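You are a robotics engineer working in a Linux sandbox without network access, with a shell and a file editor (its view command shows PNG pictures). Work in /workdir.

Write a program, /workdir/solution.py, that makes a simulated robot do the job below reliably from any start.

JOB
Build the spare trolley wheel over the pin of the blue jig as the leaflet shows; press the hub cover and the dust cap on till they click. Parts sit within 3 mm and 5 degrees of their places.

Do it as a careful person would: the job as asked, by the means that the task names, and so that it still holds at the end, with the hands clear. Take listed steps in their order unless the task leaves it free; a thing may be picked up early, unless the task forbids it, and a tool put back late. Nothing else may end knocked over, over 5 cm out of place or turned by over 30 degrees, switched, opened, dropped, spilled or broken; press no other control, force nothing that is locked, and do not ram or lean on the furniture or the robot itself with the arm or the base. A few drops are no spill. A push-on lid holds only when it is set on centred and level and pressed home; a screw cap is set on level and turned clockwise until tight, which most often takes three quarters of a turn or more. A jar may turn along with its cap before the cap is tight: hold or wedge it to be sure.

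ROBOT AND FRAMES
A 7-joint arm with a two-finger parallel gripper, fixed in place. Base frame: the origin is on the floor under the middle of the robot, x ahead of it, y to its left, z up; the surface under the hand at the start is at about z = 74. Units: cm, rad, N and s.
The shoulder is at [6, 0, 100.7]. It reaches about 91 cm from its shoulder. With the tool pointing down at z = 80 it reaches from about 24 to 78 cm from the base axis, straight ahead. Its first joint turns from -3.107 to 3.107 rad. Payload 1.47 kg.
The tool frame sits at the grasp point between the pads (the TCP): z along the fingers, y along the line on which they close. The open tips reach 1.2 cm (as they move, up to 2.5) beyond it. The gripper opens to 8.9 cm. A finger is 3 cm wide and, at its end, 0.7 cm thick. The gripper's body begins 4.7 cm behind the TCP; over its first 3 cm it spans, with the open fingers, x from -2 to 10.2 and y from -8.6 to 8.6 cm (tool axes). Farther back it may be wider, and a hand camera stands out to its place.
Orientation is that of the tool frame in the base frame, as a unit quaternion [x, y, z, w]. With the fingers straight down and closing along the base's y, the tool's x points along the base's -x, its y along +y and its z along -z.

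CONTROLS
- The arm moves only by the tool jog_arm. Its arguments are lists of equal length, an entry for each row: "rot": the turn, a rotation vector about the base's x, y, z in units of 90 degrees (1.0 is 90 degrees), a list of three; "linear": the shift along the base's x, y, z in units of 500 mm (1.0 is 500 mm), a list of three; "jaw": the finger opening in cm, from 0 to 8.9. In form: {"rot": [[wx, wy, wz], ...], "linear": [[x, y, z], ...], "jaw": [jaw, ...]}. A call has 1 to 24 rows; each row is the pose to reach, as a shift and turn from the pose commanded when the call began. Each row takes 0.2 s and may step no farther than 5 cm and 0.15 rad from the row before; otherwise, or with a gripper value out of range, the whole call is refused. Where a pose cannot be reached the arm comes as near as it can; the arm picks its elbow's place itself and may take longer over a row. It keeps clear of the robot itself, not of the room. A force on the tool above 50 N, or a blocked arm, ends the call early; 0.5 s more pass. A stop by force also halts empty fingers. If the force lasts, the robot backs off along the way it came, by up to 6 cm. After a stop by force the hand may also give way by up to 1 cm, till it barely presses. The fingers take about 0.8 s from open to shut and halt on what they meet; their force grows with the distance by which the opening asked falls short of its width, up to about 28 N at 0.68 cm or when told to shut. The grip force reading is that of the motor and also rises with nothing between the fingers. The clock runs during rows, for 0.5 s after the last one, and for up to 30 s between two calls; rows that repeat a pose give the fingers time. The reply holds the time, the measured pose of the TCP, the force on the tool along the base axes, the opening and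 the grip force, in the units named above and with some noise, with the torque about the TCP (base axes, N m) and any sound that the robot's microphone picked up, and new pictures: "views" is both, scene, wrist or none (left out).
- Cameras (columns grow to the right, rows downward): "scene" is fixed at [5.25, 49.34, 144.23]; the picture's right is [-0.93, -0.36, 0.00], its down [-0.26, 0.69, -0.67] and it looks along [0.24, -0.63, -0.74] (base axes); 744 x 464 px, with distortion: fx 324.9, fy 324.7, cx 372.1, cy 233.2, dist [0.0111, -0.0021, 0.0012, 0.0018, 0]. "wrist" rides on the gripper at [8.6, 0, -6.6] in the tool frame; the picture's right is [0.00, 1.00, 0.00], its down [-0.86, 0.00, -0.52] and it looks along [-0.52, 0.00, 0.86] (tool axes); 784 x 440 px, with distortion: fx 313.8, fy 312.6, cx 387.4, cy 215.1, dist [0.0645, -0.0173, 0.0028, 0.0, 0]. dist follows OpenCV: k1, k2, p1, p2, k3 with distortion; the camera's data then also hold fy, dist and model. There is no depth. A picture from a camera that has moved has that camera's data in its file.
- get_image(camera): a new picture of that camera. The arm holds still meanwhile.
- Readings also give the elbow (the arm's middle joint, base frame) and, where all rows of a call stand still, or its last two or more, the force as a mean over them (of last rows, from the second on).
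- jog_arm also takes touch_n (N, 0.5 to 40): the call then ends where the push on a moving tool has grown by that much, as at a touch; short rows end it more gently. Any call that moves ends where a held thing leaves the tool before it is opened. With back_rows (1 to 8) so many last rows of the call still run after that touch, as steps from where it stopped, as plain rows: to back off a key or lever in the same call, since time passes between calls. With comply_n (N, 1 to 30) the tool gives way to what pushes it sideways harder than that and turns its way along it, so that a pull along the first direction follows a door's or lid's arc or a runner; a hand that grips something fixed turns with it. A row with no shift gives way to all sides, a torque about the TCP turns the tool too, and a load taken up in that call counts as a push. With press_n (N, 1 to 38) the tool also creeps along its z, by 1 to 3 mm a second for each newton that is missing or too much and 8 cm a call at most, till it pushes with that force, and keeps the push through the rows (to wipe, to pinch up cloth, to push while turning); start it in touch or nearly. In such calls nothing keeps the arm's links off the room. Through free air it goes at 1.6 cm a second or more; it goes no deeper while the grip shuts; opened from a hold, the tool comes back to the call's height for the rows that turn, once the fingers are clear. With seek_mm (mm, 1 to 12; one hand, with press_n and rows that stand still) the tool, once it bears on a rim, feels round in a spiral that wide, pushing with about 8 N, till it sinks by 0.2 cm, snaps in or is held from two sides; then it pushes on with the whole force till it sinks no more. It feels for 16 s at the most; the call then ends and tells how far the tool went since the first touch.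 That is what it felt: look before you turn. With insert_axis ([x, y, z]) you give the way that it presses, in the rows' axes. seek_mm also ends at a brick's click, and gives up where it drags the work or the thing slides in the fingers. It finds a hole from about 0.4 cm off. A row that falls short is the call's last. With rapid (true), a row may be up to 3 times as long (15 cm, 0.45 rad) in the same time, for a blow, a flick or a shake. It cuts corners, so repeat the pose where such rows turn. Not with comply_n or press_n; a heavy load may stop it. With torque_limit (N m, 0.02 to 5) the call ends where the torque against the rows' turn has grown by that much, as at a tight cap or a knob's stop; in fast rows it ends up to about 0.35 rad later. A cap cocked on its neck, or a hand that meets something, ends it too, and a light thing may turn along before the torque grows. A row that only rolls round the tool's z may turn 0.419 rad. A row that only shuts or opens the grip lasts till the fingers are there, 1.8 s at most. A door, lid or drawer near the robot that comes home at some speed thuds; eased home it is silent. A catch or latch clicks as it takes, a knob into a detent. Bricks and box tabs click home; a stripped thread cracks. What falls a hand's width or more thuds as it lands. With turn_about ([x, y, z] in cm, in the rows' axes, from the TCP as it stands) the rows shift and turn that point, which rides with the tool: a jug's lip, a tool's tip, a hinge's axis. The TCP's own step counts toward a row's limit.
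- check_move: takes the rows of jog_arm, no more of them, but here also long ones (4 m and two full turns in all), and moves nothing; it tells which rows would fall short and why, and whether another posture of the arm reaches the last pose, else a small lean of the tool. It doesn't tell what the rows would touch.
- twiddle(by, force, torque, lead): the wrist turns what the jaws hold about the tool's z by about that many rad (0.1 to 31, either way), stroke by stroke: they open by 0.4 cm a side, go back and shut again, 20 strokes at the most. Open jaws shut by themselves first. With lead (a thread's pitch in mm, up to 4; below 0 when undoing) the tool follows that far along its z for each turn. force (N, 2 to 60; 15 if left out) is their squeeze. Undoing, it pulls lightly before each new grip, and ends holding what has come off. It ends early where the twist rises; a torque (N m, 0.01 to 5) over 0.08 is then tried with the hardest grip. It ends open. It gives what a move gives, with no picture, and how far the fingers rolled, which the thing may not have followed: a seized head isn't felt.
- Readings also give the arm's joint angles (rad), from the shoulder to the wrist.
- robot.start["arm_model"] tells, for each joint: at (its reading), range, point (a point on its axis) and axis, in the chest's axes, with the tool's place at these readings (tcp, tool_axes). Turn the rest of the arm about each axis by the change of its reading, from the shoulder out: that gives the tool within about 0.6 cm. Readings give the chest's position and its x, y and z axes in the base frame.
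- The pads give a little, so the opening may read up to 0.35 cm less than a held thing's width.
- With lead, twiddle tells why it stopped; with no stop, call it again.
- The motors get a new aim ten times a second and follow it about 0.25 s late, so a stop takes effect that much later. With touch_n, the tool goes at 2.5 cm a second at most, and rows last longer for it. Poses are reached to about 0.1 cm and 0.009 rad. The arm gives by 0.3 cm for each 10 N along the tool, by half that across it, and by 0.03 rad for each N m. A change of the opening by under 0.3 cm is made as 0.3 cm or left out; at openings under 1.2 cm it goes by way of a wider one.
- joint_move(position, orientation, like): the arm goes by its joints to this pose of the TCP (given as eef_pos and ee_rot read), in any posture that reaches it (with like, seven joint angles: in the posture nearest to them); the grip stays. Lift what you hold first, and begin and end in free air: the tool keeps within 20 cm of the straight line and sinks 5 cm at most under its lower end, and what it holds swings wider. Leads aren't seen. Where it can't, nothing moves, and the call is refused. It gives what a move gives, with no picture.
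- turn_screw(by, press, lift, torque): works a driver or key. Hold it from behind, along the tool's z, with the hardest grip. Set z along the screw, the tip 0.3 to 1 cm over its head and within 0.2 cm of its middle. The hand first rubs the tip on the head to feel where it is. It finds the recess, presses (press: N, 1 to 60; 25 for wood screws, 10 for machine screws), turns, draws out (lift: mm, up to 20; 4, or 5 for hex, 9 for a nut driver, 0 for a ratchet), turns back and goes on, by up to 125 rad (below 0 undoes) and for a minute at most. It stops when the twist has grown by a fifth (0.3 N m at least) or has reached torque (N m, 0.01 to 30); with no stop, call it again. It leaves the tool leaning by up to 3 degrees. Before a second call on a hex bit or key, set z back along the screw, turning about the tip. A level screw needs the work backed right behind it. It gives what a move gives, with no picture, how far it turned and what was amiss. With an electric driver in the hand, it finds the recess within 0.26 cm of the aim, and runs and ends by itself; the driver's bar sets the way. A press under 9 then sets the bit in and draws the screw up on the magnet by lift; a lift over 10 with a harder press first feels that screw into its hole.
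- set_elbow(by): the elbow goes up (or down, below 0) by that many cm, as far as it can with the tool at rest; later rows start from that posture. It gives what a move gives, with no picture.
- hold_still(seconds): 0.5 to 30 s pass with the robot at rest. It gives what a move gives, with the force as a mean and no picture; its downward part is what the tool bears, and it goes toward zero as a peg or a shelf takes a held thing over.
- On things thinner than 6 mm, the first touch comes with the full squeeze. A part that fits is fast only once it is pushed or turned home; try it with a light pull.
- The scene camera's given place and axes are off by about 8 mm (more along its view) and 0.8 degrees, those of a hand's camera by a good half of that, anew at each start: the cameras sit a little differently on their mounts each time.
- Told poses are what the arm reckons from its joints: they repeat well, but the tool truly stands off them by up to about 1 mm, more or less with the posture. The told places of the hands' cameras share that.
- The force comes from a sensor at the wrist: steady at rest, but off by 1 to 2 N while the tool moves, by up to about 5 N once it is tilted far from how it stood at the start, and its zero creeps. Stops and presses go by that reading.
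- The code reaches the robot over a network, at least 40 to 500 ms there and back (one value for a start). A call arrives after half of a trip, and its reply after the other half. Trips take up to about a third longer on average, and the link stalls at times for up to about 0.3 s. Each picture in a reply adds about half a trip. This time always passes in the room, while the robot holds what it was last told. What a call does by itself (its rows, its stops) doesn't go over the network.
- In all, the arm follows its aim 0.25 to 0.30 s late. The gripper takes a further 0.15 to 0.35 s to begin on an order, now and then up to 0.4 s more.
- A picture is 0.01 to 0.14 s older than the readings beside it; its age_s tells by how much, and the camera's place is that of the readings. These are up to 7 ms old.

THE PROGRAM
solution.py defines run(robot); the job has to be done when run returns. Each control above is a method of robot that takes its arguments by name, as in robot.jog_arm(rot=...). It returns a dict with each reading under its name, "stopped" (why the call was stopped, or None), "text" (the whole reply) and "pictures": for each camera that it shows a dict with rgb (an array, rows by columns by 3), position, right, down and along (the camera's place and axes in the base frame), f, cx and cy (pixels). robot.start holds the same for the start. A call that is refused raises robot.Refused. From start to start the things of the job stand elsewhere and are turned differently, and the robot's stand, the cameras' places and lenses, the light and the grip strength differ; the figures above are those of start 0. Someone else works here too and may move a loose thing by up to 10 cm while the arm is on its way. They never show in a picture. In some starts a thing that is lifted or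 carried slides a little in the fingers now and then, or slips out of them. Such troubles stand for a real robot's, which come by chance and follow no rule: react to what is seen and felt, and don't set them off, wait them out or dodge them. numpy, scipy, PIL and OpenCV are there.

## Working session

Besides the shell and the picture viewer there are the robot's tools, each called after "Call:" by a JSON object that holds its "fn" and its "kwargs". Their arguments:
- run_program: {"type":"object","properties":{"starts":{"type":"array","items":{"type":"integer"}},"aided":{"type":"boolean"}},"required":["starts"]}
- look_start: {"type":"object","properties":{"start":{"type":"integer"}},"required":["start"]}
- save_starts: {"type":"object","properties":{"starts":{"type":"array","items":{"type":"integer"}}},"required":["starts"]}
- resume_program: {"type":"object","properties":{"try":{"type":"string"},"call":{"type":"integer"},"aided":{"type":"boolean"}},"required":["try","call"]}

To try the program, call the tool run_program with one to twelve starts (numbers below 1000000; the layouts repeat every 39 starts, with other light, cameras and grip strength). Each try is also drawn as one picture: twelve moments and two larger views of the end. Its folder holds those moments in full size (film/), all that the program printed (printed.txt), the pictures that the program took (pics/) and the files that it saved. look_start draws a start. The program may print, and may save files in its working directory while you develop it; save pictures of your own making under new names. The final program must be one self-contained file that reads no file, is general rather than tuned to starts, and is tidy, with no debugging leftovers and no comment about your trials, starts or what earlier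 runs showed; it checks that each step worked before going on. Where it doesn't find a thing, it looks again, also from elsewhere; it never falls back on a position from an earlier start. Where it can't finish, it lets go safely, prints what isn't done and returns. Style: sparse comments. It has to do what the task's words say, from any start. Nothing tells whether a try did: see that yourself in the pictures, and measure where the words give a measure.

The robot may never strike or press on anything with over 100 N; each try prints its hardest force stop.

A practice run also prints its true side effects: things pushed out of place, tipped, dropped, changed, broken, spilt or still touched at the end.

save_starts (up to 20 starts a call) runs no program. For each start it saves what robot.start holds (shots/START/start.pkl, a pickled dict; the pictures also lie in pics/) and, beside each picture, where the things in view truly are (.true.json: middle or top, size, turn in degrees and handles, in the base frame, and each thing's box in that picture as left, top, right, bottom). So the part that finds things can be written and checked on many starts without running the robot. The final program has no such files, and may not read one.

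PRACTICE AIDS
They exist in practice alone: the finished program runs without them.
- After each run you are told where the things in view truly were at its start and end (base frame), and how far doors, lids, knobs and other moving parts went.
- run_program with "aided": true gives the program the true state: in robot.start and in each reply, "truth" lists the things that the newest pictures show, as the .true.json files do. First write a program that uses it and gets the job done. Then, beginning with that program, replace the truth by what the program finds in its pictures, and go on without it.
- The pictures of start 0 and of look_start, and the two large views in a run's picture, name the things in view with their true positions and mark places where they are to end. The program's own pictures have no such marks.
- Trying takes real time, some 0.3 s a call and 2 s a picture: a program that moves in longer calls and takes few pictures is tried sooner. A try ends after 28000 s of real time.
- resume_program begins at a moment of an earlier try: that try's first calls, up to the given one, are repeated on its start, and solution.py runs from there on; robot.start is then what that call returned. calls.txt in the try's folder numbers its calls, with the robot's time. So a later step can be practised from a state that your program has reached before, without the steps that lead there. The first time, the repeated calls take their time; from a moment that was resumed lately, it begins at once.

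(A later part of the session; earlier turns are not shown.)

```bash
cd /workdir && cat build.sh && wc -l src/* && cat src/a_vision.py src/b_find.py
```

```text
#!/bin/bash
# usage: build.sh [final | extra.py]
cd /workdir
if [ "$1" = final ]; then cat src/[a-x]_*.py | grep -v '#DEV$' > solution.py
else cat src/[a-y]_*.py $1 > solution.py; fi
python -m py_compile solution.py
  290 src/a_vision.py
  101 src/b_find.py
   76 src/c_arm.py
  310 src/d_job.py
   27 src/y_dev.py
  804 total
"""Builds the spare trolley wheel over the pin of the blue jig. Units: cm, rad, N."""
from functools import cached_property

import cv2
import numpy as np
from scipy.optimize import least_squares
from scipy.signal import fftconvolve
from scipy.spatial.transform import Rotation

UP = np.array([0.0, 0.0, 1.0])

# Half sections (radius, height) of the round things; a trailing 0 marks a corner that shows no clear edge.
SECTION = {
    'jig': [(0, 0, 0), (3.59, 0), (3.59, 1.12), (3.5, 1.2, 0), (0.4, 1.2), (0.4, 6.25, 0), (0.175, 7.0), (0, 7.0, 0)],
    'sleeve': [(0.43, 0, 0), (0.6, 0), (0.6, 5.03), (0.56, 5.08, 0), (0.43, 5.06)],
    'bearing': [(0.63, 0.08, 0), (1.6, 0.05), (1.6, 0.92, 0), (1.53, 1), (1.3, 0.99), (0.9, 0.99), (0.71, 1), (0.63, 0.9, 0)],
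    'spacer': [(0.64, 0, 0), (0.9, 0.02), (0.9, 2.52), (0.85, 2.57, 0), (0.64, 2.53)],
    'dish': [(1.64, 0, 0), (2.2, 0, 0), (2.2, 0.42, 0), (4.95, 0.42), (4.95, 0.7), (4.5, 0.7), (4.5, 1.82), (4.31, 2),
             (4.09, 2), (4.09, 0.71), (2, 0.7), (2, 2.86), (1.85, 3.01), (0.97, 3.01), (0.97, 1.1), (1.64, 1, 0)],
    'tyre': [(4.68, 0, 0), (5.6, 0, 0), (6.06, 0.31), (6.26, 1.23), (6.05, 2.15), (5.6, 2.46), (4.7, 2.46),
             (4.555, 2.3), (4.555, 0.12)],
    'cover': [(4.1, 0, 0), (4.45, 0, 0), (4.45, 1.2, 0), (4.93, 1.2), (4.94, 1.47), (4.85, 1.58, 0), (2.2, 1.58),
              (2.2, 2.51), (2.09, 2.6), (1.76, 2.6), (1.64, 2.49), (1.64, 1.58), (0.97, 1.57), (0.97, 1.2), (4.1, 1.2, 0)],
    'cap': [(2.25, 0, 0), (2.53, 0.03), (2.535, 1.19), (2.43, 1.31, 0), (0.66, 1.32), (0.66, 1.1), (2.25, 1.1, 0)],
}
CELL = 0.02


def unit(v):
    return v / (np.linalg.norm(v, axis=-1, keepdims=True) + 1e-12)


def turn(vector):
    return Rotation.from_rotvec(vector).as_matrix()


def cross_axes(axis):
    a = unit(np.cross([0, 1, 0] if abs(axis[1]) < 0.8 else [1, 0, 0], axis))
    return a, np.cross(axis, a)


def angle_between(a, b):
    return float(np.arccos(np.clip(np.dot(a, b), -1, 1)))


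def tip_reach(opening):
    """How far the finger tips stand beyond the TCP; they move on an arc."""
    return np.sqrt(5.5 ** 2 - (opening / 2 - 0.9) ** 2) - 3.0


def solid_mask(section):
    mask = np.zeros((450, 350), np.uint8)
    corners = np.array([(p[0], p[1] + 0.5) for p in section]) / CELL
    cv2.fillPoly(mask, [np.round(corners * 16).astype(np.int32)], 1, shift=4)
    return cv2.erode(mask, np.ones((3, 3))) > 0


SOLID = {kind: solid_mask(section) for kind, section in SECTION.items()}
RADIUS = {kind: max(p[0] for p in section) for kind, section in SECTION.items()}
HEIGHT = {kind: max(p[1] for p in section) for kind, section in SECTION.items()}


class Body:
    """A round thing: the middle of its underside and its axis, with how well a picture bore it out."""

    def __init__(self, kind, base, axis=UP, match=0.0):
        self.kind, self.base, self.axis, self.match = kind, np.array(base, float), unit(np.array(axis, float)), match

    @property
    def middle(self):
        return self.base + self.axis * HEIGHT[self.kind] / 2

    @property
    def tilt(self):
        return angle_between(self.axis, UP)

    def moved(self, rotation, shift):
        return Body(self.kind, rotation @ self.base + shift, rotation @ self.axis, self.match)

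    def tipped(self, spin):
        axis = turn(spin) @ self.axis
        return Body(self.kind, self.middle - axis * HEIGHT[self.kind] / 2, axis)

    def hides(self, points, eye):
        way = unit(eye - points)
        reach = np.hypot(RADIUS[self.kind], HEIGHT[self.kind] / 2)
        nearest = ((self.middle - points) * way).sum(1)
        close = np.linalg.norm(points + way * nearest[:, None] - self.middle, axis=1) < reach
        steps = np.maximum(nearest[close] - reach, 0.04)[:, None] + np.arange(0, 2 * reach, 0.07)
        q = (points[close] - self.base)[:, None] + way[close, None] * steps[..., None]
        z = q @ self.axis
        r = np.sqrt(np.maximum((q * q).sum(-1) - z * z, 0))
        rows = np.clip(np.round((z + 0.5) / CELL), 0, 449).astype(int)
        columns = np.minimum(np.round(r / CELL), 349).astype(int)
        hidden = np.zeros(len(points), bool)
        hidden[close] = SOLID[self.kind][rows, columns].any(1)
        return hidden

    def outline(self, eye):
        """Points and tangents of the rims and of the side outlines as seen from eye."""
        a, b = cross_axes(self.axis)
        section = SECTION[self.kind]
        points, tangents = [], []
        for corner in section:
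            if len(corner) == 2:
                t = np.linspace(0, 2 * np.pi, int(16 + 14 * corner[0]), endpoint=False)[:, None]
                points.append(self.base + self.axis * corner[1] + corner[0] * (np.cos(t) * a + np.sin(t) * b))
                tangents.append(np.cos(t) * b - np.sin(t) * a)
        sideways = eye - self.base - self.axis * ((eye - self.base) @ self.axis)
        for low, high in zip(section, section[1:]):
            if high[1] - low[1] > 0.8 and abs(high[0] - low[0]) < 0.02 and np.linalg.norm(sideways) > 1.5 * low[0] + 1:
                c = low[0] / np.linalg.norm(sideways)
                z = np.arange(low[1] + 0.2, high[1] - 0.1, 0.2)[:, None]
                for side in (-1, 1):
                    out = c * unit(sideways) + side * np.sqrt(1 - c * c) * np.cross(self.axis, unit(sideways))
                    points.append(self.base + self.axis * z + low[0] * out)
                    tangents.append(np.tile(self.axis, (len(z), 1)))
        return np.vstack(points), np.vstack(tangents)


class View:
    """A picture of the hand camera, with the camera's corrected pose and the tool's pose."""

    def __init__(self, picture, mount, correction, opening):
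        self.lens = {key: picture[key] for key in ('f', 'fy', 'cx', 'cy', 'dist')}
        u, _, vt = np.linalg.svd(np.array([picture['right'], picture['down'], picture['along']]).T)
        self.told_axes, self.told_eye = u @ vt, np.array(picture['position'], float)
        self.tool_axes = self.told_axes @ mount[0].T
        self.tool = self.told_eye - self.tool_axes @ mount[1]
        self.opening = opening
        self.rgb = cv2.GaussianBlur(picture['rgb'].astype(np.float32), (0, 0), 0.6)
        self.tone = np.sqrt(self.rgb + 4) * 16
        self.grey = np.zeros(3, np.float32)
        colours = self.colour(self.rgb[::6, ::6]).reshape(-1, 3)
        self.grey = np.median(colours[(abs(colours[:, :2]) < 0.17).all(1) & (colours[:, 2] > np.log(55))], 0)
        self.correct(correction)

    def colour(self, rgb):
        red, green, blue = np.moveaxis(np.log(rgb + 5), -1, 0)
        return np.stack([red - green, blue - green, green], -1) - self.grey

    def correct(self, correction):
        self.eye = self.told_eye + self.told_axes @ correction[:3]
        self.axes = self.told_axes @ turn(correction[3:6])

    def project(self, points):
        q = (points - self.eye) @ self.axes
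        depth = np.maximum(q[..., 2], 1e-3)
        x, y = q[..., 0] / depth, q[..., 1] / depth
        r2 = np.minimum(x * x + y * y, 3)
        k1, k2, p1, p2, k3 = self.lens['dist']
        gain = 1 + r2 * (k1 + r2 * (k2 + r2 * k3))
        u = x * gain + 2 * p1 * x * y + p2 * (r2 + 2 * x * x)
        v = y * gain + 2 * p2 * x * y + p1 * (r2 + 2 * y * y)
        return np.stack([self.lens['f'] * u + self.lens['cx'], self.lens['fy'] * v + self.lens['cy']], -1)

    @staticmethod
    def sample(image, pixels):
        flat = np.clip(pixels.reshape(-1, 2), -9, 9999).astype(np.float32)
        grid = np.resize(flat, (-(-len(flat) // 1000), 1000, 2))
        values = cv2.remap(image, grid, None, cv2.INTER_LINEAR, borderMode=cv2.BORDER_REPLICATE)
        return values.reshape((-1,) + image.shape[2:])[:len(flat)].reshape(pixels.shape[:-1] + image.shape[2:])

    def shows(self, points, margin=0.06):
        """Which points lie in the picture and not behind a finger."""
        pixels = self.project(points)
        seen = (pixels > 4).all(-1) & (pixels < np.array(self.rgb.shape[1::-1]) - 5).all(-1)
        eye = (self.eye - self.tool) @ self.tool_axes
        ray = (points - self.eye) @ self.tool_axes + 1e-9
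        half, tip = self.opening / 2, tip_reach(self.opening)
        for side in (-1, 1):
            for depth, thick, start in ((1.55, 0.7, 0), (1.55, 1.25, 1.9), (1.7, 2.9, 4.3), (1.7, 4.5, 5.6)):
                low = np.array([-depth, min(side * half, side * (half + thick)), -9]) - margin
                high = np.array([depth, max(side * half, side * (half + thick)), tip - start]) + margin
                a, b = (low - eye) / ray, (high - eye) / ray
                enter, leave = np.minimum(a, b).max(-1), np.maximum(a, b).min(-1)
                seen &= ~((enter < leave) & (enter < 1) & (leave > 0))
        return seen

    def outline(self, body, others=()):
        points, tangents = body.outline(self.eye)
        keep = self.shows(points)
        for solid in (body, *others):
            keep[keep] = ~solid.hides(points[keep], self.eye)
        points, tangents = points[keep], tangents[keep]
        along = unit(self.project(points + 0.01 * tangents) - self.project(points))
        return points, np.stack([along[:, 1], -along[:, 0]], -1)

    def edges(self, pixels, normals, span):
        """Offset along each normal to the likeliest edge within span pixels, and its contrast."""
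        steps = np.arange(-np.ceil(span) - 1, np.ceil(span) + 1.01, 0.25)
        line = pixels[:, None] + normals[:, None] * steps[:, None]
        along = np.stack([-normals[:, 1], normals[:, 0]], -1)[:, None]
        tone = sum(self.sample(self.tone, line + k * along) for k in (-1.2, 0, 1.2)) / 3
        slope, steps = np.linalg.norm(tone[:, 4:] - tone[:, :-4], axis=-1), steps[3:-3]
        inner = slope[:, 1:-1]
        peaks = inner * (inner > slope[:, :-2]) * (inner >= slope[:, 2:])
        k = (peaks * np.exp(-0.5 * (steps / span) ** 2)).argmax(1)
        n = np.arange(len(k))
        before, top, after = slope[n, k], slope[n, k + 1], slope[n, k + 2]
        return steps[k] + 0.25 * np.clip(0.5 * (before - after) / (before - 2 * top + after - 1e-9), -0.5, 0.5), peaks[n, k]

    @cached_property
    def slopes(self):
        tone = cv2.GaussianBlur(self.tone, (0, 0), 1.0)
        return cv2.Sobel(tone, -1, 1, 0) / 8, cv2.Sobel(tone, -1, 0, 1) / 8


def edge_weight(contrast):
    return np.clip((contrast - 2) / 10, 0, 1)


def refine(views, guess, spread, lean=1e-4, others=(), spans=(3, 2, 1.3, 1, 1)):
    """Fits a body's outline to the edges. spread (matrix or per axis) and lean say how far it may be from guess."""
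    spread = np.diag(spread) if np.ndim(spread) == 1 else spread
    spin = lean * np.array(cross_axes(guess.axis))
    body, state = guess, np.zeros(5)
    for span in spans:
        rows, misses, weights = [], [], []
        for view in views:
            points, normals = view.outline(body, others)
            if len(points) < 8:
                continue
            pixels = view.project(points)
            offset, contrast = view.edges(pixels, normals, span)
            moves = list(spread) + [np.cross(w, points - body.middle) for w in spin]
            rows.append(np.stack([((view.project(points + 1e-3 * m) - pixels) * normals).sum(1) * 1e3 for m in moves], 1))
            misses.append(offset)
            weights.append(edge_weight(contrast))
        if not rows:
            return Body(guess.kind, guess.base, guess.axis)
        rows, misses, weights = np.vstack(rows), np.concatenate(misses), np.concatenate(weights)
        step = np.zeros(5)
        for scale in (0.6, 0.4, 0.3, 0.3):
            w = 2 * weights / (1 + ((misses - rows @ step) / (scale * span)) ** 2) ** 2
            step = np.linalg.solve(rows.T @ (rows * w[:, None]) + np.eye(5), rows.T @ (w * misses) - state)
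        state = state + step
        axis = turn(state[3:] @ spin) @ guess.axis
        match = float(np.mean(weights * np.exp(-0.5 * ((misses - rows @ step) / 0.45) ** 2)))
        body = Body(guess.kind, guess.middle + state[:3] @ spread - axis * HEIGHT[guess.kind] / 2, axis, match)
    return body


def search(view, guess, shifts, others=(), count=3):
    """The few shifts of guess that lay its outline best on the picture's edges."""
    points, normals = view.outline(guess, others)
    if len(points) < 8:
        return [Body(guess.kind, guess.base, guess.axis)]
    thin = slice(None, None, max(1, len(points) // 110))
    points, normals = points[thin], normals[thin]
    pixels = view.project(points[None] + shifts[:, None])
    du, dv = (view.sample(slope, pixels) for slope in view.slopes)
    across = np.linalg.norm(du * normals[:, :1] + dv * normals[:, 1:], axis=-1)
    along = np.linalg.norm(dv * normals[:, :1] - du * normals[:, 1:], axis=-1)
    score = np.sqrt(np.clip(across - along, 0, 15)).mean(1)
    found = []
    for _ in range(count):
        best = shifts[score.argmax()]
        found.append(Body(guess.kind, guess.base + best, guess.axis, score.max()))
        score[np.linalg.norm(shifts - best, axis=1) < 0.25] = -1
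    return found


def shift_grid(first, second, step):
    counts = [2 * int(np.linalg.norm(v) / step) + 1 for v in (first, second)]
    i, j = np.meshgrid(*[np.linspace(-1, 1, n) * (n > 1) for n in counts])
    return i.reshape(-1, 1) * first + j.reshape(-1, 1) * second


def best_of(bodies):
    return max(bodies, key=lambda body: body.match)


def locate(view, guess, within, others=(), rise=0.02, lean=1e-4):
    """Finds a body that is at about the height of guess and within that many cm of it."""
    step = max(np.linalg.norm(guess.base - view.eye) / view.lens['f'] * 1.3, within / 25)
    starts = search(view, guess, shift_grid(np.array([within, 0, 0]), np.array([0, within, 0]), step), others)
    return best_of(refine([view], start, (0.3, 0.3, rise), lean, others, (2, 1.3, 1, 1)) for start in starts)


def locate_held(view, guess):
    """Finds a gripped body, which may have slid down between the pads and tipped about their closing line."""
    across = view.tool_axes[:, 1]
    ahead = np.cross(UP, across)
    spread = np.array([0.15 * ahead, 0.05 * across, 0.15 * UP])
    fit = lambda start: refine([view], start, spread, 0.04, (), (2, 1.3, 1, 1))
    shifts = shift_grid(ahead * 0.7, UP * 1.0, 0.06) - UP * 0.5
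    starts = [search(view, guess.tipped(across * angle), shifts, count=1)[0] for angle in np.arange(-0.6, 0.61, 0.06)]
    firm, slid = fit(guess), best_of(fit(start) for start in sorted(starts, key=lambda body: -body.match)[:4])
    return firm if firm.match > slid.match - 0.04 else fit(slid)


TABLE = 74.0
GRID = 0.14
# Mean and spread of log(R/G), log(B/G) and log(G), taken against the table.
COLOURS = {'table': ((0, 0.01, -0.1), (0.07, 0.08, 0.4)), 'blue': ((-0.35, 0.42, -0.5), (0.2, 0.2, 0.5)),
           'wood': ((0.29, -0.32, -0.35), (0.1, 0.15, 0.5)), 'hole': ((0.1, -0.2, -2.0), (0.3, 0.5, 0.7)),
           'white': ((0.03, -0.03, 0.3), (0.07, 0.08, 0.45)), 'grey': ((0, 0.03, -0.65), (0.1, 0.1, 0.45)),
           'steel': ((0.01, 0.02, 0), (0.1, 0.1, 0.5)), 'red': ((0.9, -0.05, -0.8), (0.35, 0.2, 0.6)),
           'yellow': ((0.25, -1, 0.1), (0.15, 0.4, 0.45))}
# What shows from above: rims (radius, height) and coloured rings (radius, height, colour).
RIMS = {'jig': [(3.59, 1.12)], 'sleeve': [(0.45, 5.05)], 'bearing': [(1.55, 1), (1.3, 1), (0.9, 1), (0.66, 1)],
        'spacer': [(0.9, 2.55), (0.64, 2.55)], 'dish': [(4.5, 1.9), (4.09, 2), (1.95, 3), (0.97, 3)],
        'tyre': [(6.25, 1.3), (4.56, 2.3)], 'cover': [(4.94, 1.5), (2.2, 2.5), (1.64, 2.5)], 'cap': [(2.53, 1.2), (0.66, 1.3)]}
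RINGS = {'jig': [(1.6, 1.2, 'blue'), (3, 1.2, 'blue')],
         'sleeve': [(1.9, 0, 'wood'), (0.15, 5.05, 'hole'), (4.3, -1.2, 'table')],
         'bearing': [(1.1, 1, 'grey'), (1.45, 1, 'steel'), (0.78, 1, 'steel'), (2.6, 0, 'table')],
         'spacer': [(0.77, 2.57, 'white'), (2.4, 0, 'table')],
         'dish': [(3.2, 1.4, 'red'), (1.45, 3, 'red')],
         'tyre': [(5.3, 2.4, 'grey'), (2.5, 0, 'table')],
         'cover': [(4.2, 1.58, 'grey'), (3, 1.58, 'grey')],
         'cap': [(1.6, 1.3, 'yellow'), (3.8, 0, 'table')]}


def ring_kernel(radius):
    n = int(radius + 3)
    z = np.arange(-n, n + 1)[:, None] + 1j * np.arange(-n, n + 1)
    ring = np.exp(-0.5 * ((abs(z) - radius) / 0.8) ** 2)
    return (ring / ring.sum()).astype(np.float32), np.exp(-2j * np.angle(z)).astype(np.complex64)


def likeness(colour, name):
    mean, spread = np.float32(COLOURS[name])
    return np.exp(-0.5 * (((colour - mean) / spread) ** 2).sum(-1))


class TopView:
    """A view laid flat on the table, in which round things are sought by their rims and colours."""

    def __init__(self, view):
        self.eye = view.eye
        coarse = np.dstack(np.meshgrid(np.arange(10, 105.), np.arange(-85, 85.), [TABLE], indexing='ij'))
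        inside = coarse[view.shows(coarse) & (np.linalg.norm(coarse - view.eye, axis=-1) < 1.7 * (view.eye[2] - TABLE))]
        self.corner = inside.min(0)[:2] - 1
        counts = ((inside.max(0)[:2] + 1 - self.corner) / GRID / 4).astype(int) * 4
        points = np.dstack(np.meshgrid(*[c + GRID * np.arange(n) for c, n in zip(self.corner, counts)], [TABLE], indexing='ij'))
        pixels = view.project(points)
        self.points = points[..., :2]
        self.valid = view.shows(points[2::4, 2::4], 0.15).repeat(4, 0).repeat(4, 1).astype(np.float32)
        tone = view.sample(view.tone, pixels)
        slope = ((cv2.Sobel(tone, -1, 0, 1) + 1j * cv2.Sobel(tone, -1, 1, 0)) ** 2).sum(-1) / 64
        self.grain = self.valid * slope / (abs(slope) + 1e-6) * edge_weight(np.sqrt(abs(slope)))
        self.colour = view.colour(view.sample(view.rgb, pixels))

    def ring_mean(self, plane, radius, height):
        zoom = (self.eye[2] - TABLE) / (self.eye[2] - height)
        ring, phase = ring_kernel(radius * zoom / GRID)
        total = fftconvolve(plane, ring * phase if np.iscomplexobj(plane) else ring, 'same').real
        mean = np.maximum(total, 0) / np.maximum(cv2.filter2D(self.valid, -1, ring), 0.7)
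        foot = (self.eye[1::-1] - self.corner[::-1]) / GRID
        return cv2.warpAffine(mean.astype(np.float32), np.c_[zoom * np.eye(2), foot * (1 - zoom)], plane.shape[::-1],
                              flags=cv2.WARP_INVERSE_MAP | cv2.INTER_LINEAR)

    def spots(self, kind, level, count):
        """The likeliest places of a thing whose underside is at that level, with their scores as match."""
        rings = [self.ring_mean(self.valid * likeness(self.colour, name), r, level + h) for r, h, name in RINGS[kind]]
        score = np.prod(rings, 0) ** (1 / len(rings)) * np.mean([self.ring_mean(self.grain, r, level + h) for r, h in RIMS[kind]], 0)
        if kind == 'spacer':
            score *= 1 - self.ring_mean(self.grain, 1.42, level + 2.5) ** 2
        found = []
        for _ in range(count):
            best = np.unravel_index(score.argmax(), score.shape)
            found.append(Body(kind, [*self.points[best], level], match=float(score[best])))
            score[np.linalg.norm(self.points - self.points[best], axis=-1) < 2.6] = 0
        return found


def calibrate(views, jig):
    """The hand camera's shift and turn on its mount, and the jig, from several views of the jig."""
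    marks = []
    for view in views:
        start = locate(view, jig, 2.0, rise=0.5)
        body = refine([view], start, (0.3, 0.3, 0.5), 0.02)
        if body.match > 0.35:
            points, normals = view.outline(body)
            pixels = view.project(points)
            offset, contrast = view.edges(pixels, normals, 1.3)
            model = (points - body.base) @ turn(np.cross(UP, body.axis))
            marks.append((view, model, pixels + offset[:, None] * normals, normals, edge_weight(contrast)))

    def misses(state):
        found = [state[:3] / 0.5, state[3:6] / 0.01]
        for view, model, pixels, normals, weight in marks:
            view.correct(state[:6])
            found.append(weight * ((view.project(model + [*state[6:], TABLE]) - pixels) * normals).sum(1))
        return np.concatenate(found)

    state = least_squares(misses, [*np.zeros(6), *jig.base[:2]], loss='soft_l1', x_scale='jac').x
    for view in views:
        view.correct(state[:6])
    return state[:6], Body('jig', [*state[6:], TABLE], match=len(marks) / len(views))
```

```bash
cd /workdir && cat src/c_arm.py src/y_dev.py t.py sm.py lg.sh tr.py
```

```text
SHOULDER = np.array([6.0, 0.0, 100.7])
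OPEN = 8.9


def bearing_of(point):
    return float(np.arctan2(point[1] - SHOULDER[1], point[0] - SHOULDER[0]))


def attitude(yaw, lean=0.0):
    """Tool axes with the camera ahead along yaw and the fingers leaning that way from straight down."""
    return turn([0, 0, yaw]) @ turn([0, -lean, 0]) @ np.diag([1.0, -1.0, -1.0])


def spare_reach(place, axes):
    way = place - 24.67 * axes[:, 2] - SHOULDER
    along = way @ axes[:, 2]
    return 64.9 - np.hypot(along, np.linalg.norm(way - along * axes[:, 2]) - 7.6)


class Arm:
    """Keeps track of the commanded pose, so that moves can be given in the base frame."""

    def __init__(self, robot):
        self.robot, self.jaw, self.clicks = robot, OPEN, 0
        self.note(robot.start)
        self.place, self.axes = self.told
        picture = robot.start['pictures']['wrist']
        camera = np.array([picture['right'], picture['down'], picture['along']]).T
        self.mount = self.axes.T @ camera, self.axes.T @ (picture['position'] - self.place)
        self.correction = np.zeros(6)

    def note(self, reply):
        self.reply = reply
        self.told = np.array(reply['eef_pos'], float), Rotation.from_quat(reply['ee_rot']).as_matrix()
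        self.force = np.array(reply.get('mean force') or reply['wrist_force'], float)
        self.width = reply['width']
        self.clicks += any(sound in reply['text'].partition('heard')[2] for sound in ('snap', 'click'))
        log('   ', CALLS[0], reply['time'], self.told[0], 'F', self.force, 'w', self.width, *extra(reply))  #DEV

    def swing(self, place, axes):
        """Goes by the joints into the posture with the elbow up."""
        self.note(self.robot.joint_move(position=place.tolist(), orientation=Rotation.from_matrix(axes).as_quat().tolist(),
                                        like=[bearing_of(place), 0, 0, 1.8, 0, 1.3, 0]))
        self.place, self.axes = place, axes

    def rows(self, poses, **options):
        """Runs up to 24 rows. Tells whether all of them were run."""
        spins = [Rotation.from_matrix(axes @ self.axes.T).as_rotvec() for _, axes in poses]
        self.note(self.robot.jog_arm(rot=[(spin / (np.pi / 2)).tolist() for spin in spins], jaw=[float(self.jaw)] * len(poses),
                                     linear=[((place - self.place) / 50).tolist() for place, _ in poses], **options))
        done = not self.reply['stopped'] and 'out of reach' not in self.reply['text']
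        self.place, self.axes = poses[-1] if done else self.told
        return done

    def go(self, place, axes=None, step=3.0, **options):
        """Moves in a straight line, step cm a row. Tells whether it got there."""
        axes = self.axes if axes is None else axes
        spin = Rotation.from_matrix(axes @ self.axes.T).as_rotvec()
        count = int(max(np.linalg.norm(place - self.place) / step, np.linalg.norm(spin) / 0.12)) + 1
        poses = [(self.place + k * (place - self.place), turn(k * spin) @ self.axes) for k in np.arange(1, count + 1) / count]
        return all(self.rows(poses[i:i + 24], **options) for i in range(0, count, 24))

    def grip(self, jaw):
        self.jaw = np.clip(jaw, 0, OPEN)
        self.rows([(self.place, self.axes)])

    def rest(self):
        self.note(self.robot.hold_still(seconds=0.5))
        return self.force

    def look(self):
        reply = self.robot.get_image(camera='wrist')
        keep(reply, self)  #DEV
        return View(reply['pictures']['wrist'], self.mount, self.correction, self.width)


import pickle  #DEV
np.set_printoptions(precision=2, suppress=True, linewidth=200)  #DEV
LOG = open('log.txt', 'w')  #DEV
SHOTS = [0]  #DEV
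def log(*a, **k): print(*a, **k, file=LOG, flush=True)  #DEV
def extra(r): return [l for l in r['text'].split('\n') if not l.startswith(('chest', 'elbow', 'joints allow', 'joint angles', 'ee_rot', 'time', 'eef', 'wrist', 'width', 'grip', 'mean'))]  #DEV
def keep(reply, arm):  #DEV
    d = dict(reply); d['state'] = {k: v for k, v in arm.reply.items() if k != 'pictures'}; d['cal'] = arm.correction; d['mount'] = arm.mount  #DEV
    pickle.dump(d, open('v%03d.pkl' % SHOTS[0], 'wb')); log('  picture', SHOTS[0]); SHOTS[0] += 1; arm.truth = reply.get('truth')  #DEV
def show(b): return f'{b.kind} {b.base} ax {np.degrees(b.axis[:2]).round(1)} m {b.match:.2f}'  #DEV
def truth(arm, kind, near=None):  #DEV
    t = [(t['centre'], t['tilt'], t['yaw']) for t in arm.truth or [] if t['name'].endswith(kind) or t['name'].startswith(kind)]  #DEV
    return ('TRUE', *(sorted(t, key=lambda t: np.linalg.norm(t[0] - near.middle))[:1] if near else t)) if t else ''  #DEV
CALLS = [0]  #DEV
class Counted:  #DEV
    def __init__(s, r): s.r = r; s.start = r.start; s.Refused = r.Refused  #DEV
    def __getattr__(s, n):  #DEV
        def f(**k): CALLS[0] += 1; return getattr(s.r, n)(**k)  #DEV
        return f  #DEV
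def checkpoint(job):  #DEV
    a = job.arm; P = lambda L: [(b.kind, b.base, b.axis, b.match) for b in L]  #DEV
    pickle.dump(dict(arm={k: v for k, v in a.__dict__.items() if k != 'robot'}, stack=P(job.stack), loose=P(job.loose)), open('state%03d.pkl' % CALLS[0], 'wb'))  #DEV
def revive(robot, path):  #DEV
    d = pickle.load(open(path, 'rb')); arm = Arm.__new__(Arm); arm.__dict__.update(d['arm']); arm.robot = Counted(robot); CALLS[0] = int(path[-7:-4])  #DEV
    job = Job.__new__(Job); job.arm = arm; job.stack = [Body(*b) for b in d['stack']]; job.loose = [Body(*b) for b in d['loose']]; return job  #DEV
import sys,pickle,glob,os,json,time
exec(open('/workdir/src/a_vision.py').read()); exec(open('/workdir/src/b_find.py').read())
NAME={'axle sleeve':'sleeve','ball bearing':'bearing','spacer tube':'spacer','hub dish':'dish','wheel tyre':'tyre','hub cover':'cover','dust cap':'cap'}
np.set_printoptions(precision=3,suppress=True,linewidth=200)
a=np.radians(31.15)
MOUNT=(np.array([[0,1,0],[-np.cos(a),0,-np.sin(a)],[-np.sin(a),0,np.cos(a)]]).T,np.array([8.62,.04,-6.635]))
CAL0=np.load('/workdir/cal0.npy')
def L(f,cal=CAL0):
    d=pickle.load(open(f,'rb')); return View(d['pictures']['wrist'],MOUNT,cal,d['state']['width'])
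def draw(v,bodies,size=480,others=(),fingers=False,pad=.6):
    P=[v.project(v.outline(b,[o for o in list(bodies)+list(others) if o is not b])[0]) for b in bodies]; uv=np.vstack(P)
    m=(uv.min(0)+uv.max(0))/2; k=size/2/(np.ptp(uv,axis=0).max()*pad); A=np.array([[k,0,size/2-k*m[0]],[0,k,size/2-k*m[1]]])
    im=cv2.warpAffine((255*(v.rgb[:,:,::-1]/255.)**.6).astype(np.uint8),A,(size,size),flags=cv2.INTER_CUBIC)
    for p,c in zip(P,[(0,255,0),(0,0,255),(255,255,0),(255,0,255)]*3):
        for q in p@A[:,:2].T+A[:,2]: cv2.circle(im,(int(q[0]*4),int(q[1]*4)),4,c,-1,cv2.LINE_AA,2)
    return im
def sheet(tiles,n,name='/workdir/tmp/b.png'):
    tiles=list(tiles); tiles+=[tiles[0]*0]*(-len(tiles)%n)
    cv2.imwrite(name,np.vstack([np.hstack(tiles[i:i+n]) for i in range(0,len(tiles),n)]))
def show(b): return f'{b.kind} {b.base} ax {np.degrees(b.axis[:2])} m {b.match:.2f}'
import sys,re,glob,pickle,numpy as np
SEAT={'axle sleeve':[75.2],'ball bearing':[75.2,78.82],'spacer tube':[76.2],'hub dish':[75.2],'wheel tyre':[75.9],'hub cover':[77.23],'dust cap':[78.85]}
for d in sorted(glob.glob(f'runs/{sys.argv[1]}_*')):
    L=open(d+'/log.txt').read().split('\n'); out=[]
    for l in L:
        if l.startswith('cal'): out.append(re.sub(' +',' ',l.split('jig')[0]))
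        if l.startswith('STEP'): out.append('\n  '+l[5:]+':')
        if l.startswith('hover'): out.append('L'+re.search(r'lean (\S+)',l)[1])
        if 'left the tool' in l and out and not out[-1].startswith(('insp','press','snap')): out.append('LEFT@z'+re.search(r'\[ *\S+ +\S+ +([\d.]+)',l)[1])
        if l.startswith('sight'):
            v=[np.array(x.split(),float) for x in re.findall(r'\[([-\d. ]+)\]',l)]; m=re.findall(r'm (\d\.\d+)',l)
            out.append(f'slid{(v[2]-v[0]).round(1)} tip{np.linalg.norm(v[3]-v[1]):.0f} m{m[1]}'.replace('-0.','-.').replace(' 0.',' .').replace('  ',' '))
            t=re.search(r"TRUE', \(\[(.*?)\], (\d+)",l)
            if t: out.append(f'err{(v[4]-np.array(eval(t[1]))).round(2)}/{t[2]}'.replace('-0.','-.').replace(' 0.',' .').replace('  ',' '))
        if l.startswith(('lowered','worked')): out.append(l.replace(' to ','')[:1]+l.split()[-1])
        if l.startswith('pressed'): out.append('press'+l.split()[1][0]+l.split()[2]+'/'+re.search(r'([\d.]+) *\]',l)[1])
        if l.startswith('inspect'): out.append('insp'+re.search(r'level (\S+)',l)[1]+'m'+re.search(r' m (\S+)',l)[1])
        if 'heard' in l: out.append(l.split('heard: ')[1][:20])
        if l.startswith('NOTE'): out.append(l[5:])
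        if 'out of reach' in l: out.append('REACH')
    print(d,' '.join(out)); print('  ',open(d+'/printed.txt').read()[-300:].strip())
#!/bin/bash
# condensed log
grep -vE "^ +[0-9]+ [0-9.]+ \[.*w [0-9.]+$|^  picture|force on the tool changed" runs/$1/log.txt | sed 's/; the commanded pose.*//; s/ax \[-\?0\. \+-\?0\.\] //g; s/  */ /g' | cut -c1-260
import pickle,glob,sys
run,names=sys.argv[1],sys.argv[2:]
for f in sorted(glob.glob(f'runs/{run}/v*.pkl')):
    d=pickle.load(open(f,'rb'))
    print(f[-7:-4],d['state']['time'],[(t['name'][-6:],t['centre'],t['tilt'],t['yaw']) for t in d.get('truth',[]) if any(n in t['name'] for n in names)])
```

```bash
cd /workdir && cat src/d_job.py
```

```text
PLATE = TABLE + 1.2
PIN_TIP = TABLE + HEIGHT['jig']
# Width between the pads, height of the fingers' lowest corner, rise of their end allowed at the part, shift sideways.
GRIP = {'sleeve': (1.2, 2.6, 0.9, 0), 'bearing': (3.2, 0.17, 0.1, 0), 'spacer': (1.8, 0.6, 0.6, 0), 'dish': (4.0, 1.2, 0.6, 0),
        'tyre': (1.75, 1.35, 0.1, 5.4), 'cover': (4.4, 1.72, 0.1, 0), 'cap': (5.07, 0.2, 0.2, 0)}
# The leaflet's order: each part with its seat above the jig's plate.
STEPS = [('sleeve', 0), ('bearing', 0), ('spacer', 1.0), ('dish', 0), ('tyre', 0.7), ('cover', 2.03), ('bearing', 3.61), ('cap', 3.65)]
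# Views of the jig for the camera's calibration: the tool's turn, and its place from the jig in its own axes.
CALIBRATION = [(0, (0, 0, -24)), (0, (-7, 0, -11)), (-1.3, (0, 0, -11)), (0, (-2, 10, -11)), (0, (-2, -10, -11)),
               (1.3, (0, 0, -11)), (0, (4, 0, -11))]
CLICKS = ('cover', 'cap')
# For pressing a part home: the opening, the height of the face that the finger tips bear on, and the most force.
PRESS = {'bearing': (1.7, 1.0, 40), 'dish': (2.4, 3.0, 35), 'tyre': (OPEN, 2.46, 30), 'cover': (5.2, 1.58, 42), 'cap': (2.4, 1.32, 42)}


class Stuck(Exception):
    pass


def flat_distance(a, b):
    return float(np.linalg.norm((a - b)[:2]))


def clearance(place, axes, opening, points):
    """Least distance from the hand to these points."""
    q, half, tip = (points - place) @ axes, opening / 2, tip_reach(opening)
    q[:, 1] = abs(q[:, 1])
    boxes = [((-1.5, half, -5), (1.5, half + 0.7, tip)), ((-1.5, half, -5), (1.5, half + 1.3, tip - 1.9)),
             ((-1.7, 0, -5), (1.7, half + 2.9, tip - 4.3)), ((-1.7, 0, -5), (1.7, half + 4.5, tip - 5.6)),
             ((-2, 0, -20), (10.2, 8.6, -4.7))]
    return min(np.linalg.norm(q - np.clip(q, low, high), axis=1).min() for low, high in boxes)


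def grip_place(part, axes, side):
    width, low, rise, shift = GRIP[part.kind]
    slope = abs(axes[2, 0])
    inset = min(1.5, rise / (slope + 1e-6))
    return part.base + UP * (low + inset * slope) - axes @ [inset - 1.5, side * shift, tip_reach(width)]


class Job:
    def __init__(self, robot):
        self.arm = Arm(robot)
        self.stack, self.loose = [], []

    def overview(self, bearing, distance=57):
        place = np.array([SHOULDER[0] + distance * np.cos(bearing), distance * np.sin(bearing), TABLE + 31])
        if self.arm.axes[:, 0] @ unit((self.arm.place - SHOULDER) * [1, 1, 0]) < -0.7:
            self.arm.swing(place, attitude(bearing, 0.5))
        else:
            self.travel(place, attitude(bearing, 0.5))
        return self.arm.look()

    def travel(self, place, axes, above=PIN_TIP + 6):
        """Up, across and down."""
        arm = self.arm
        level = max(above, min(arm.place[2], place[2]))
        way = [(np.r_[arm.place[:2], max(level, arm.place[2])], arm.axes), (np.r_[place[:2], max(level, place[2])], axes), (place, axes)]
        return all(arm.go(p, a) for p, a in way if np.linalg.norm(p - arm.place) + np.linalg.norm(a - arm.axes) > 1e-3)

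    def find_jig(self):
        arm = self.arm
        for bearing in (0.3, -0.25, 0.8, -0.8, 0.05, 1.3, -1.3):
            jig = TopView(self.overview(bearing)).spots('jig', TABLE, 1)[0]
            log('jig', show(jig))  #DEV
            if jig.match < 0.3:
                continue
            views = [self.overview(bearing_of(jig.base))]
            for spin, offset in CALIBRATION:
                axes = attitude(bearing_of(jig.base) + spin)
                arm.go(jig.base + axes @ offset, axes)
                views.append(arm.look())
            correction, jig = calibrate(views, jig)
            log('cal', correction * [1, 1, 1, 100, 100, 100], show(jig))  #DEV
            if jig.match > 0.7:
                arm.correction, self.stack = correction, [jig]
                return
        raise Stuck('the blue jig was not found')

    def survey(self, kinds, looks):
        """Lists where loose parts of these kinds seem to lie."""
        found = []
        for spin, distance in looks:
            top = TopView(self.overview(bearing_of(self.stack[0].base) + spin, distance))
            for kind in kinds:
                found += top.spots(kind, PLATE if kind == 'sleeve' else TABLE, 3)
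        self.loose = [part for part in self.loose if part.kind not in kinds]
        for part in sorted(found, key=lambda part: -part.match):
            if part.match > 0.25 and all(flat_distance(part.base, other.base) > 3 for other in self.loose + self.stack):
                self.loose.append(part)
        log('loose', *[f'{p.kind} {p.base[:2].round()} {p.match:.2f};' for p in self.loose])  #DEV

    def plan_grip(self, part):
        """The tool pose that is in reach, keeps clear of the other things and leans least."""
        others = [body for body in self.stack + self.loose if body.match > 0.4 and flat_distance(body.base, part.base) > 2]
        points = np.vstack([body.outline(part.base + UP * 9)[0] for body in others + self.stack[:1]])
        distance, width = flat_distance(part.base, SHOULDER), GRIP[part.kind][0]
        options = []
        for spin in np.arange(-8, 9) * 0.2:
            for lean in np.arange(0, 0.81, 0.05):
                axes = attitude(bearing_of(part.base) + spin, lean)
                for side in (1, -1) if GRIP[part.kind][3] else (1,):
                    place = grip_place(part, axes, side)
                    cost = lean + 0.1 * abs(spin) + 2 * max(0, (distance - 66) / 30 - lean)
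                    cost += max(0, 1.5 - spare_reach(place, axes))
                    cost += max(0, 1.2 - clearance(place, axes, width + 1.6, points))
                    options.append((cost, axes, side))
        return min(options, key=lambda option: option[0])[1:]

    def close_look(self, guess):
        """Looks for the part from just above where it was seen."""
        axes, side = self.plan_grip(guess)
        self.arm.jaw = OPEN
        self.travel(grip_place(guess, axes, side) + UP * 10, axes)
        view = self.arm.look()
        spots = TopView(view).spots(guess.kind, guess.base[2], 3)
        found = [locate(view, spot, 0.4, self.stack, 0.05) for spot in spots
                 if spot.match > 0.2 and flat_distance(spot.base, self.stack[0].base) > 3]
        log('close', [round(s.match, 2) for s in spots], *[show(s) for s in found])  #DEV
        found = [part for part in found if part.match > 0.38]
        return min(found, key=lambda part: flat_distance(part.base, guess.base)) if found else None

    def seek(self, kind):
        for looks in ((), ((-0.3, 57), (0.3, 57)), ((0, 45), (-0.55, 52), (0.55, 52))):
            if looks:
                self.survey([kind], looks)
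            for guess in sorted((part for part in self.loose if part.kind == kind), key=lambda part: -part.match):
                self.loose.remove(guess)
                part = self.close_look(guess)
                if part:
                    return part
        raise Stuck(f'the {kind} was not found')

    def pick(self, part):
        """Grips the part and lifts it. Returns it in the tool's frame, or None."""
        arm, width = self.arm, GRIP[part.kind][0]
        axes, side = self.plan_grip(part)
        hover = UP * (HEIGHT[part.kind] - GRIP[part.kind][1] + 1.5)
        arm.jaw = width + 1.6
        self.travel(grip_place(part, axes, side) + hover, axes)
        seen = locate(arm.look(), part, 0.5, self.stack, 0.05)
        log('hover', show(seen), 'lean %.2f' % np.arcsin(axes[2, 0]), truth(arm, part.kind, seen))  #DEV
        if seen.match < 0.35:
            return None
        place = grip_place(seen, axes, side)
        if not (arm.go(place + hover) and arm.go(place, step=0.4, touch_n=6)):
            return None
        arm.grip(0)
        if abs(arm.width - width) > 0.4:
            return None
        held = seen.moved(arm.told[1].T, -arm.told[1].T @ arm.told[0])
        held.base[1] = side * GRIP[part.kind][3]
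        arm.go(arm.place + UP * 2, step=0.7)
        return held if self.holds(held) else None

    def holds(self, held):
        return abs(self.arm.width - GRIP[held.kind][0]) < 0.5

    def pose_for(self, held, point, spin=0.0):
        """The tool pose that stands the held part upright on point."""
        axes = attitude(bearing_of(self.stack[0].base) + spin, np.arctan2(held.axis[0], -held.axis[2]))
        axes = turn(np.cross(axes @ held.axis, UP)) @ axes
        return point - axes @ held.base, axes

    def sight(self, held):
        """Holds the part beside the pin and measures both in one picture."""
        arm, pin = self.arm, self.stack[0].base
        back = unit((pin - SHOULDER) * [1, 1, 0]) * (min(RADIUS[held.kind], 4) + 1)
        place, axes = self.pose_for(held, np.r_[pin[:2], PIN_TIP + 2] - back)
        self.travel(place, axes, place[2])
        if not self.holds(held):
            return None, pin
        view = arm.look()
        guess = held.moved(view.tool_axes, view.tool)
        seen = locate_held(view, guess)
        mates = [refine([view], body, (0.1, 0.1, 0.01), 1e-4, [seen] + [b for b in self.stack if b is not body]) for body in self.stack]
        log('sight', show(guess), '|', show(seen), seen.middle, truth(arm, held.kind, seen))  #DEV
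        log('   mates', *[f'{m.kind} {(m.base - pin)[:2]} {m.match:.2f};' for m in mates])  #DEV
        mate = best_of(mates[-2:])
        return seen.moved(view.tool_axes.T, -view.tool_axes.T @ view.tool), mate.base if mate.match > 0.35 else pin

    def work_down(self, pose, level_now, seat, limit, twist, click=False):
        """Pushes down step by step; against resistance the hand circles, and turns by twist for each step."""
        arm, clicks = self.arm, self.arm.clicks
        inward = unit((SHOULDER - arm.place) * [1, 1, 0])
        zero = arm.rest()[2]
        arm.go(*pose(seat - 0.3, 0), step=0.25, touch_n=3)
        aim = lowest = level_now()
        spin = force = idle = 0
        for count in range(70):
            if arm.clicks > clicks if click else level_now() < seat + 0.13:
                return True
            idle = idle + 1 if level_now() > lowest - 0.05 and force > 0.8 * limit else 0
            lowest = min(lowest, level_now())
            if idle > 6:
                return False
            drop = np.clip((limit - force) / 25, -0.3, 0.35)
            turning = twist * (force > 4) * (1 if count % 28 < 14 else -1)
            radius = 0.05 * idle + 0.07 * (force > 4)
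            poses = []
            for k in (0.2, 0.4, 0.6, 0.8, 1, 1, 1) if radius else (0.5, 1, 1, 1):
                place, axes = pose(aim - k * drop, spin + k * turning)
                phase = 2.5 * np.pi * k + count
                poses.append((place + 0.015 * force * inward + radius * (k < 1) * np.array([np.cos(phase), np.sin(phase), 0]), axes))
            arm.rows(poses)
            aim, spin, force = aim - drop, spin + turning, arm.force[2] - zero
            if arm.reply['stopped']:
                aim = level_now()
        return False

    def insert(self, held, seat):
        """Brings the held part down over the pin. Tells whether the pin is in its bore."""
        arm = self.arm
        level_now = lambda: (arm.told[0] + arm.told[1] @ held.base)[2] - PLATE
        for _ in range(3):
            held, pin = self.sight(held)
            if held is None:
                return False
            aim = pin[:2].copy()
            pose = lambda level, spin: self.pose_for(held, np.r_[aim, PLATE + level], spin)
            arm.go(*pose(PIN_TIP - PLATE + 2, 0))
            if arm.go(*pose(HEIGHT['sleeve'] + 0.3, 0), step=0.3, touch_n=3.5):
                for _ in range(3):
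                    miss = (pin - arm.told[0] - arm.told[1] @ held.base)[:2]
                    if np.linalg.norm(miss) > 0.035:
                        aim += 0.7 * miss
                        arm.go(*pose(HEIGHT['sleeve'] + 0.3, 0))
                arm.go(*pose(seat, 0), step=0.12, touch_n=3.5)
            log('lowered to', round(level_now(), 2))  #DEV
            if not self.holds(held):
                return False
            if level_now() < HEIGHT['sleeve'] + 0.3:
                if held.kind not in PRESS and level_now() > seat + 0.13:
                    self.work_down(pose, level_now, seat, 10, 0.08)
                    log('worked to', round(level_now(), 2))  #DEV
                return True
            arm.go(*pose(PIN_TIP - PLATE + 2, 0), step=1)
        return False

    def let_go(self):
        arm = self.arm
        arm.grip(arm.width + 1.2)
        self.rise(PIN_TIP + 5)

    def rise(self, height):
        for _ in range(3):
            if self.arm.place[2] < height - 0.1:
                self.arm.go(np.r_[self.arm.place[:2], height], step=1.5)

    def inspect(self, kind, seat):
        """The part as it sits on the pin."""
        arm, jig = self.arm, self.stack[0]
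        arm.jaw = OPEN
        self.travel(jig.base + UP * 13, attitude(bearing_of(jig.base)), 0)
        view = arm.look()
        guess = Body(kind, np.r_[jig.base[:2], PLATE + seat])
        starts = [guess] + search(view, guess, np.arange(-0.3, 6 - seat, 0.06)[:, None] * UP, self.stack)
        part = best_of(refine([view], start, (0.05, 0.05, 0.3), 0.05, self.stack) for start in starts)
        log('inspect', show(part), 'level', round(part.base[2] - PLATE, 2), truth(arm, kind, part))  #DEV
        return part

    def press(self, part, seat):
        """Presses the part on with both finger tips."""
        arm, jig = self.arm, self.stack[0]
        jaw, face, limit = PRESS[part.kind]
        twist = 0.1 * (part.kind not in CLICKS)
        above = PLATE + face + tip_reach(jaw)
        pose = lambda level, spin: (np.r_[jig.base[:2], above + level], attitude(bearing_of(jig.base) + spin - 5 * twist))
        level_now = lambda: arm.told[0][2] - above
        arm.jaw = jaw
        arm.go(pose(0, 0)[0] * [1, 1, 0] + UP * arm.place[2], pose(0, 0)[1])
        arm.go(*pose(part.base[2] - PLATE + 0.8 + RADIUS[part.kind] * np.sin(part.tilt), 0), step=0.5, touch_n=5)
        done = self.work_down(pose, level_now, seat, limit, twist, part.kind in CLICKS)
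        log('pressed', done, round(level_now(), 2), arm.force)  #DEV
        self.rise(PIN_TIP + 5)
        return done

    def fit(self, kind, seat):
        for attempt in range(5):
            log('STEP', kind, attempt); checkpoint(self)  #DEV
            part = self.seek(kind)
            held = self.pick(part)
            done = held and self.insert(held, seat)
            self.let_go()
            if done:
                break
            self.loose.append(part)
        part = self.inspect(kind, seat)
        if kind in PRESS and (kind in CLICKS or part.base[2] > PLATE + seat + 0.2):
            self.press(part, seat)
            part = self.inspect(kind, seat)
        if abs(part.base[2] - PLATE - seat) > 0.4 or part.match < 0.3:
            raise Stuck(f'the {kind} is not seated')
        self.stack.append(Body(kind, np.r_[self.stack[0].base[:2], PLATE + seat]))

    def build(self):
        self.find_jig()
        self.survey(list(GRIP), ((0.25, 57), (-0.25, 57)))
        for kind, seat in STEPS:
            self.fit(kind, seat)


def run(robot):
    robot = Counted(robot)  #DEV
    try:
        Job(robot).build()
    except Stuck as trouble:
        print('Not done:', trouble)
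```

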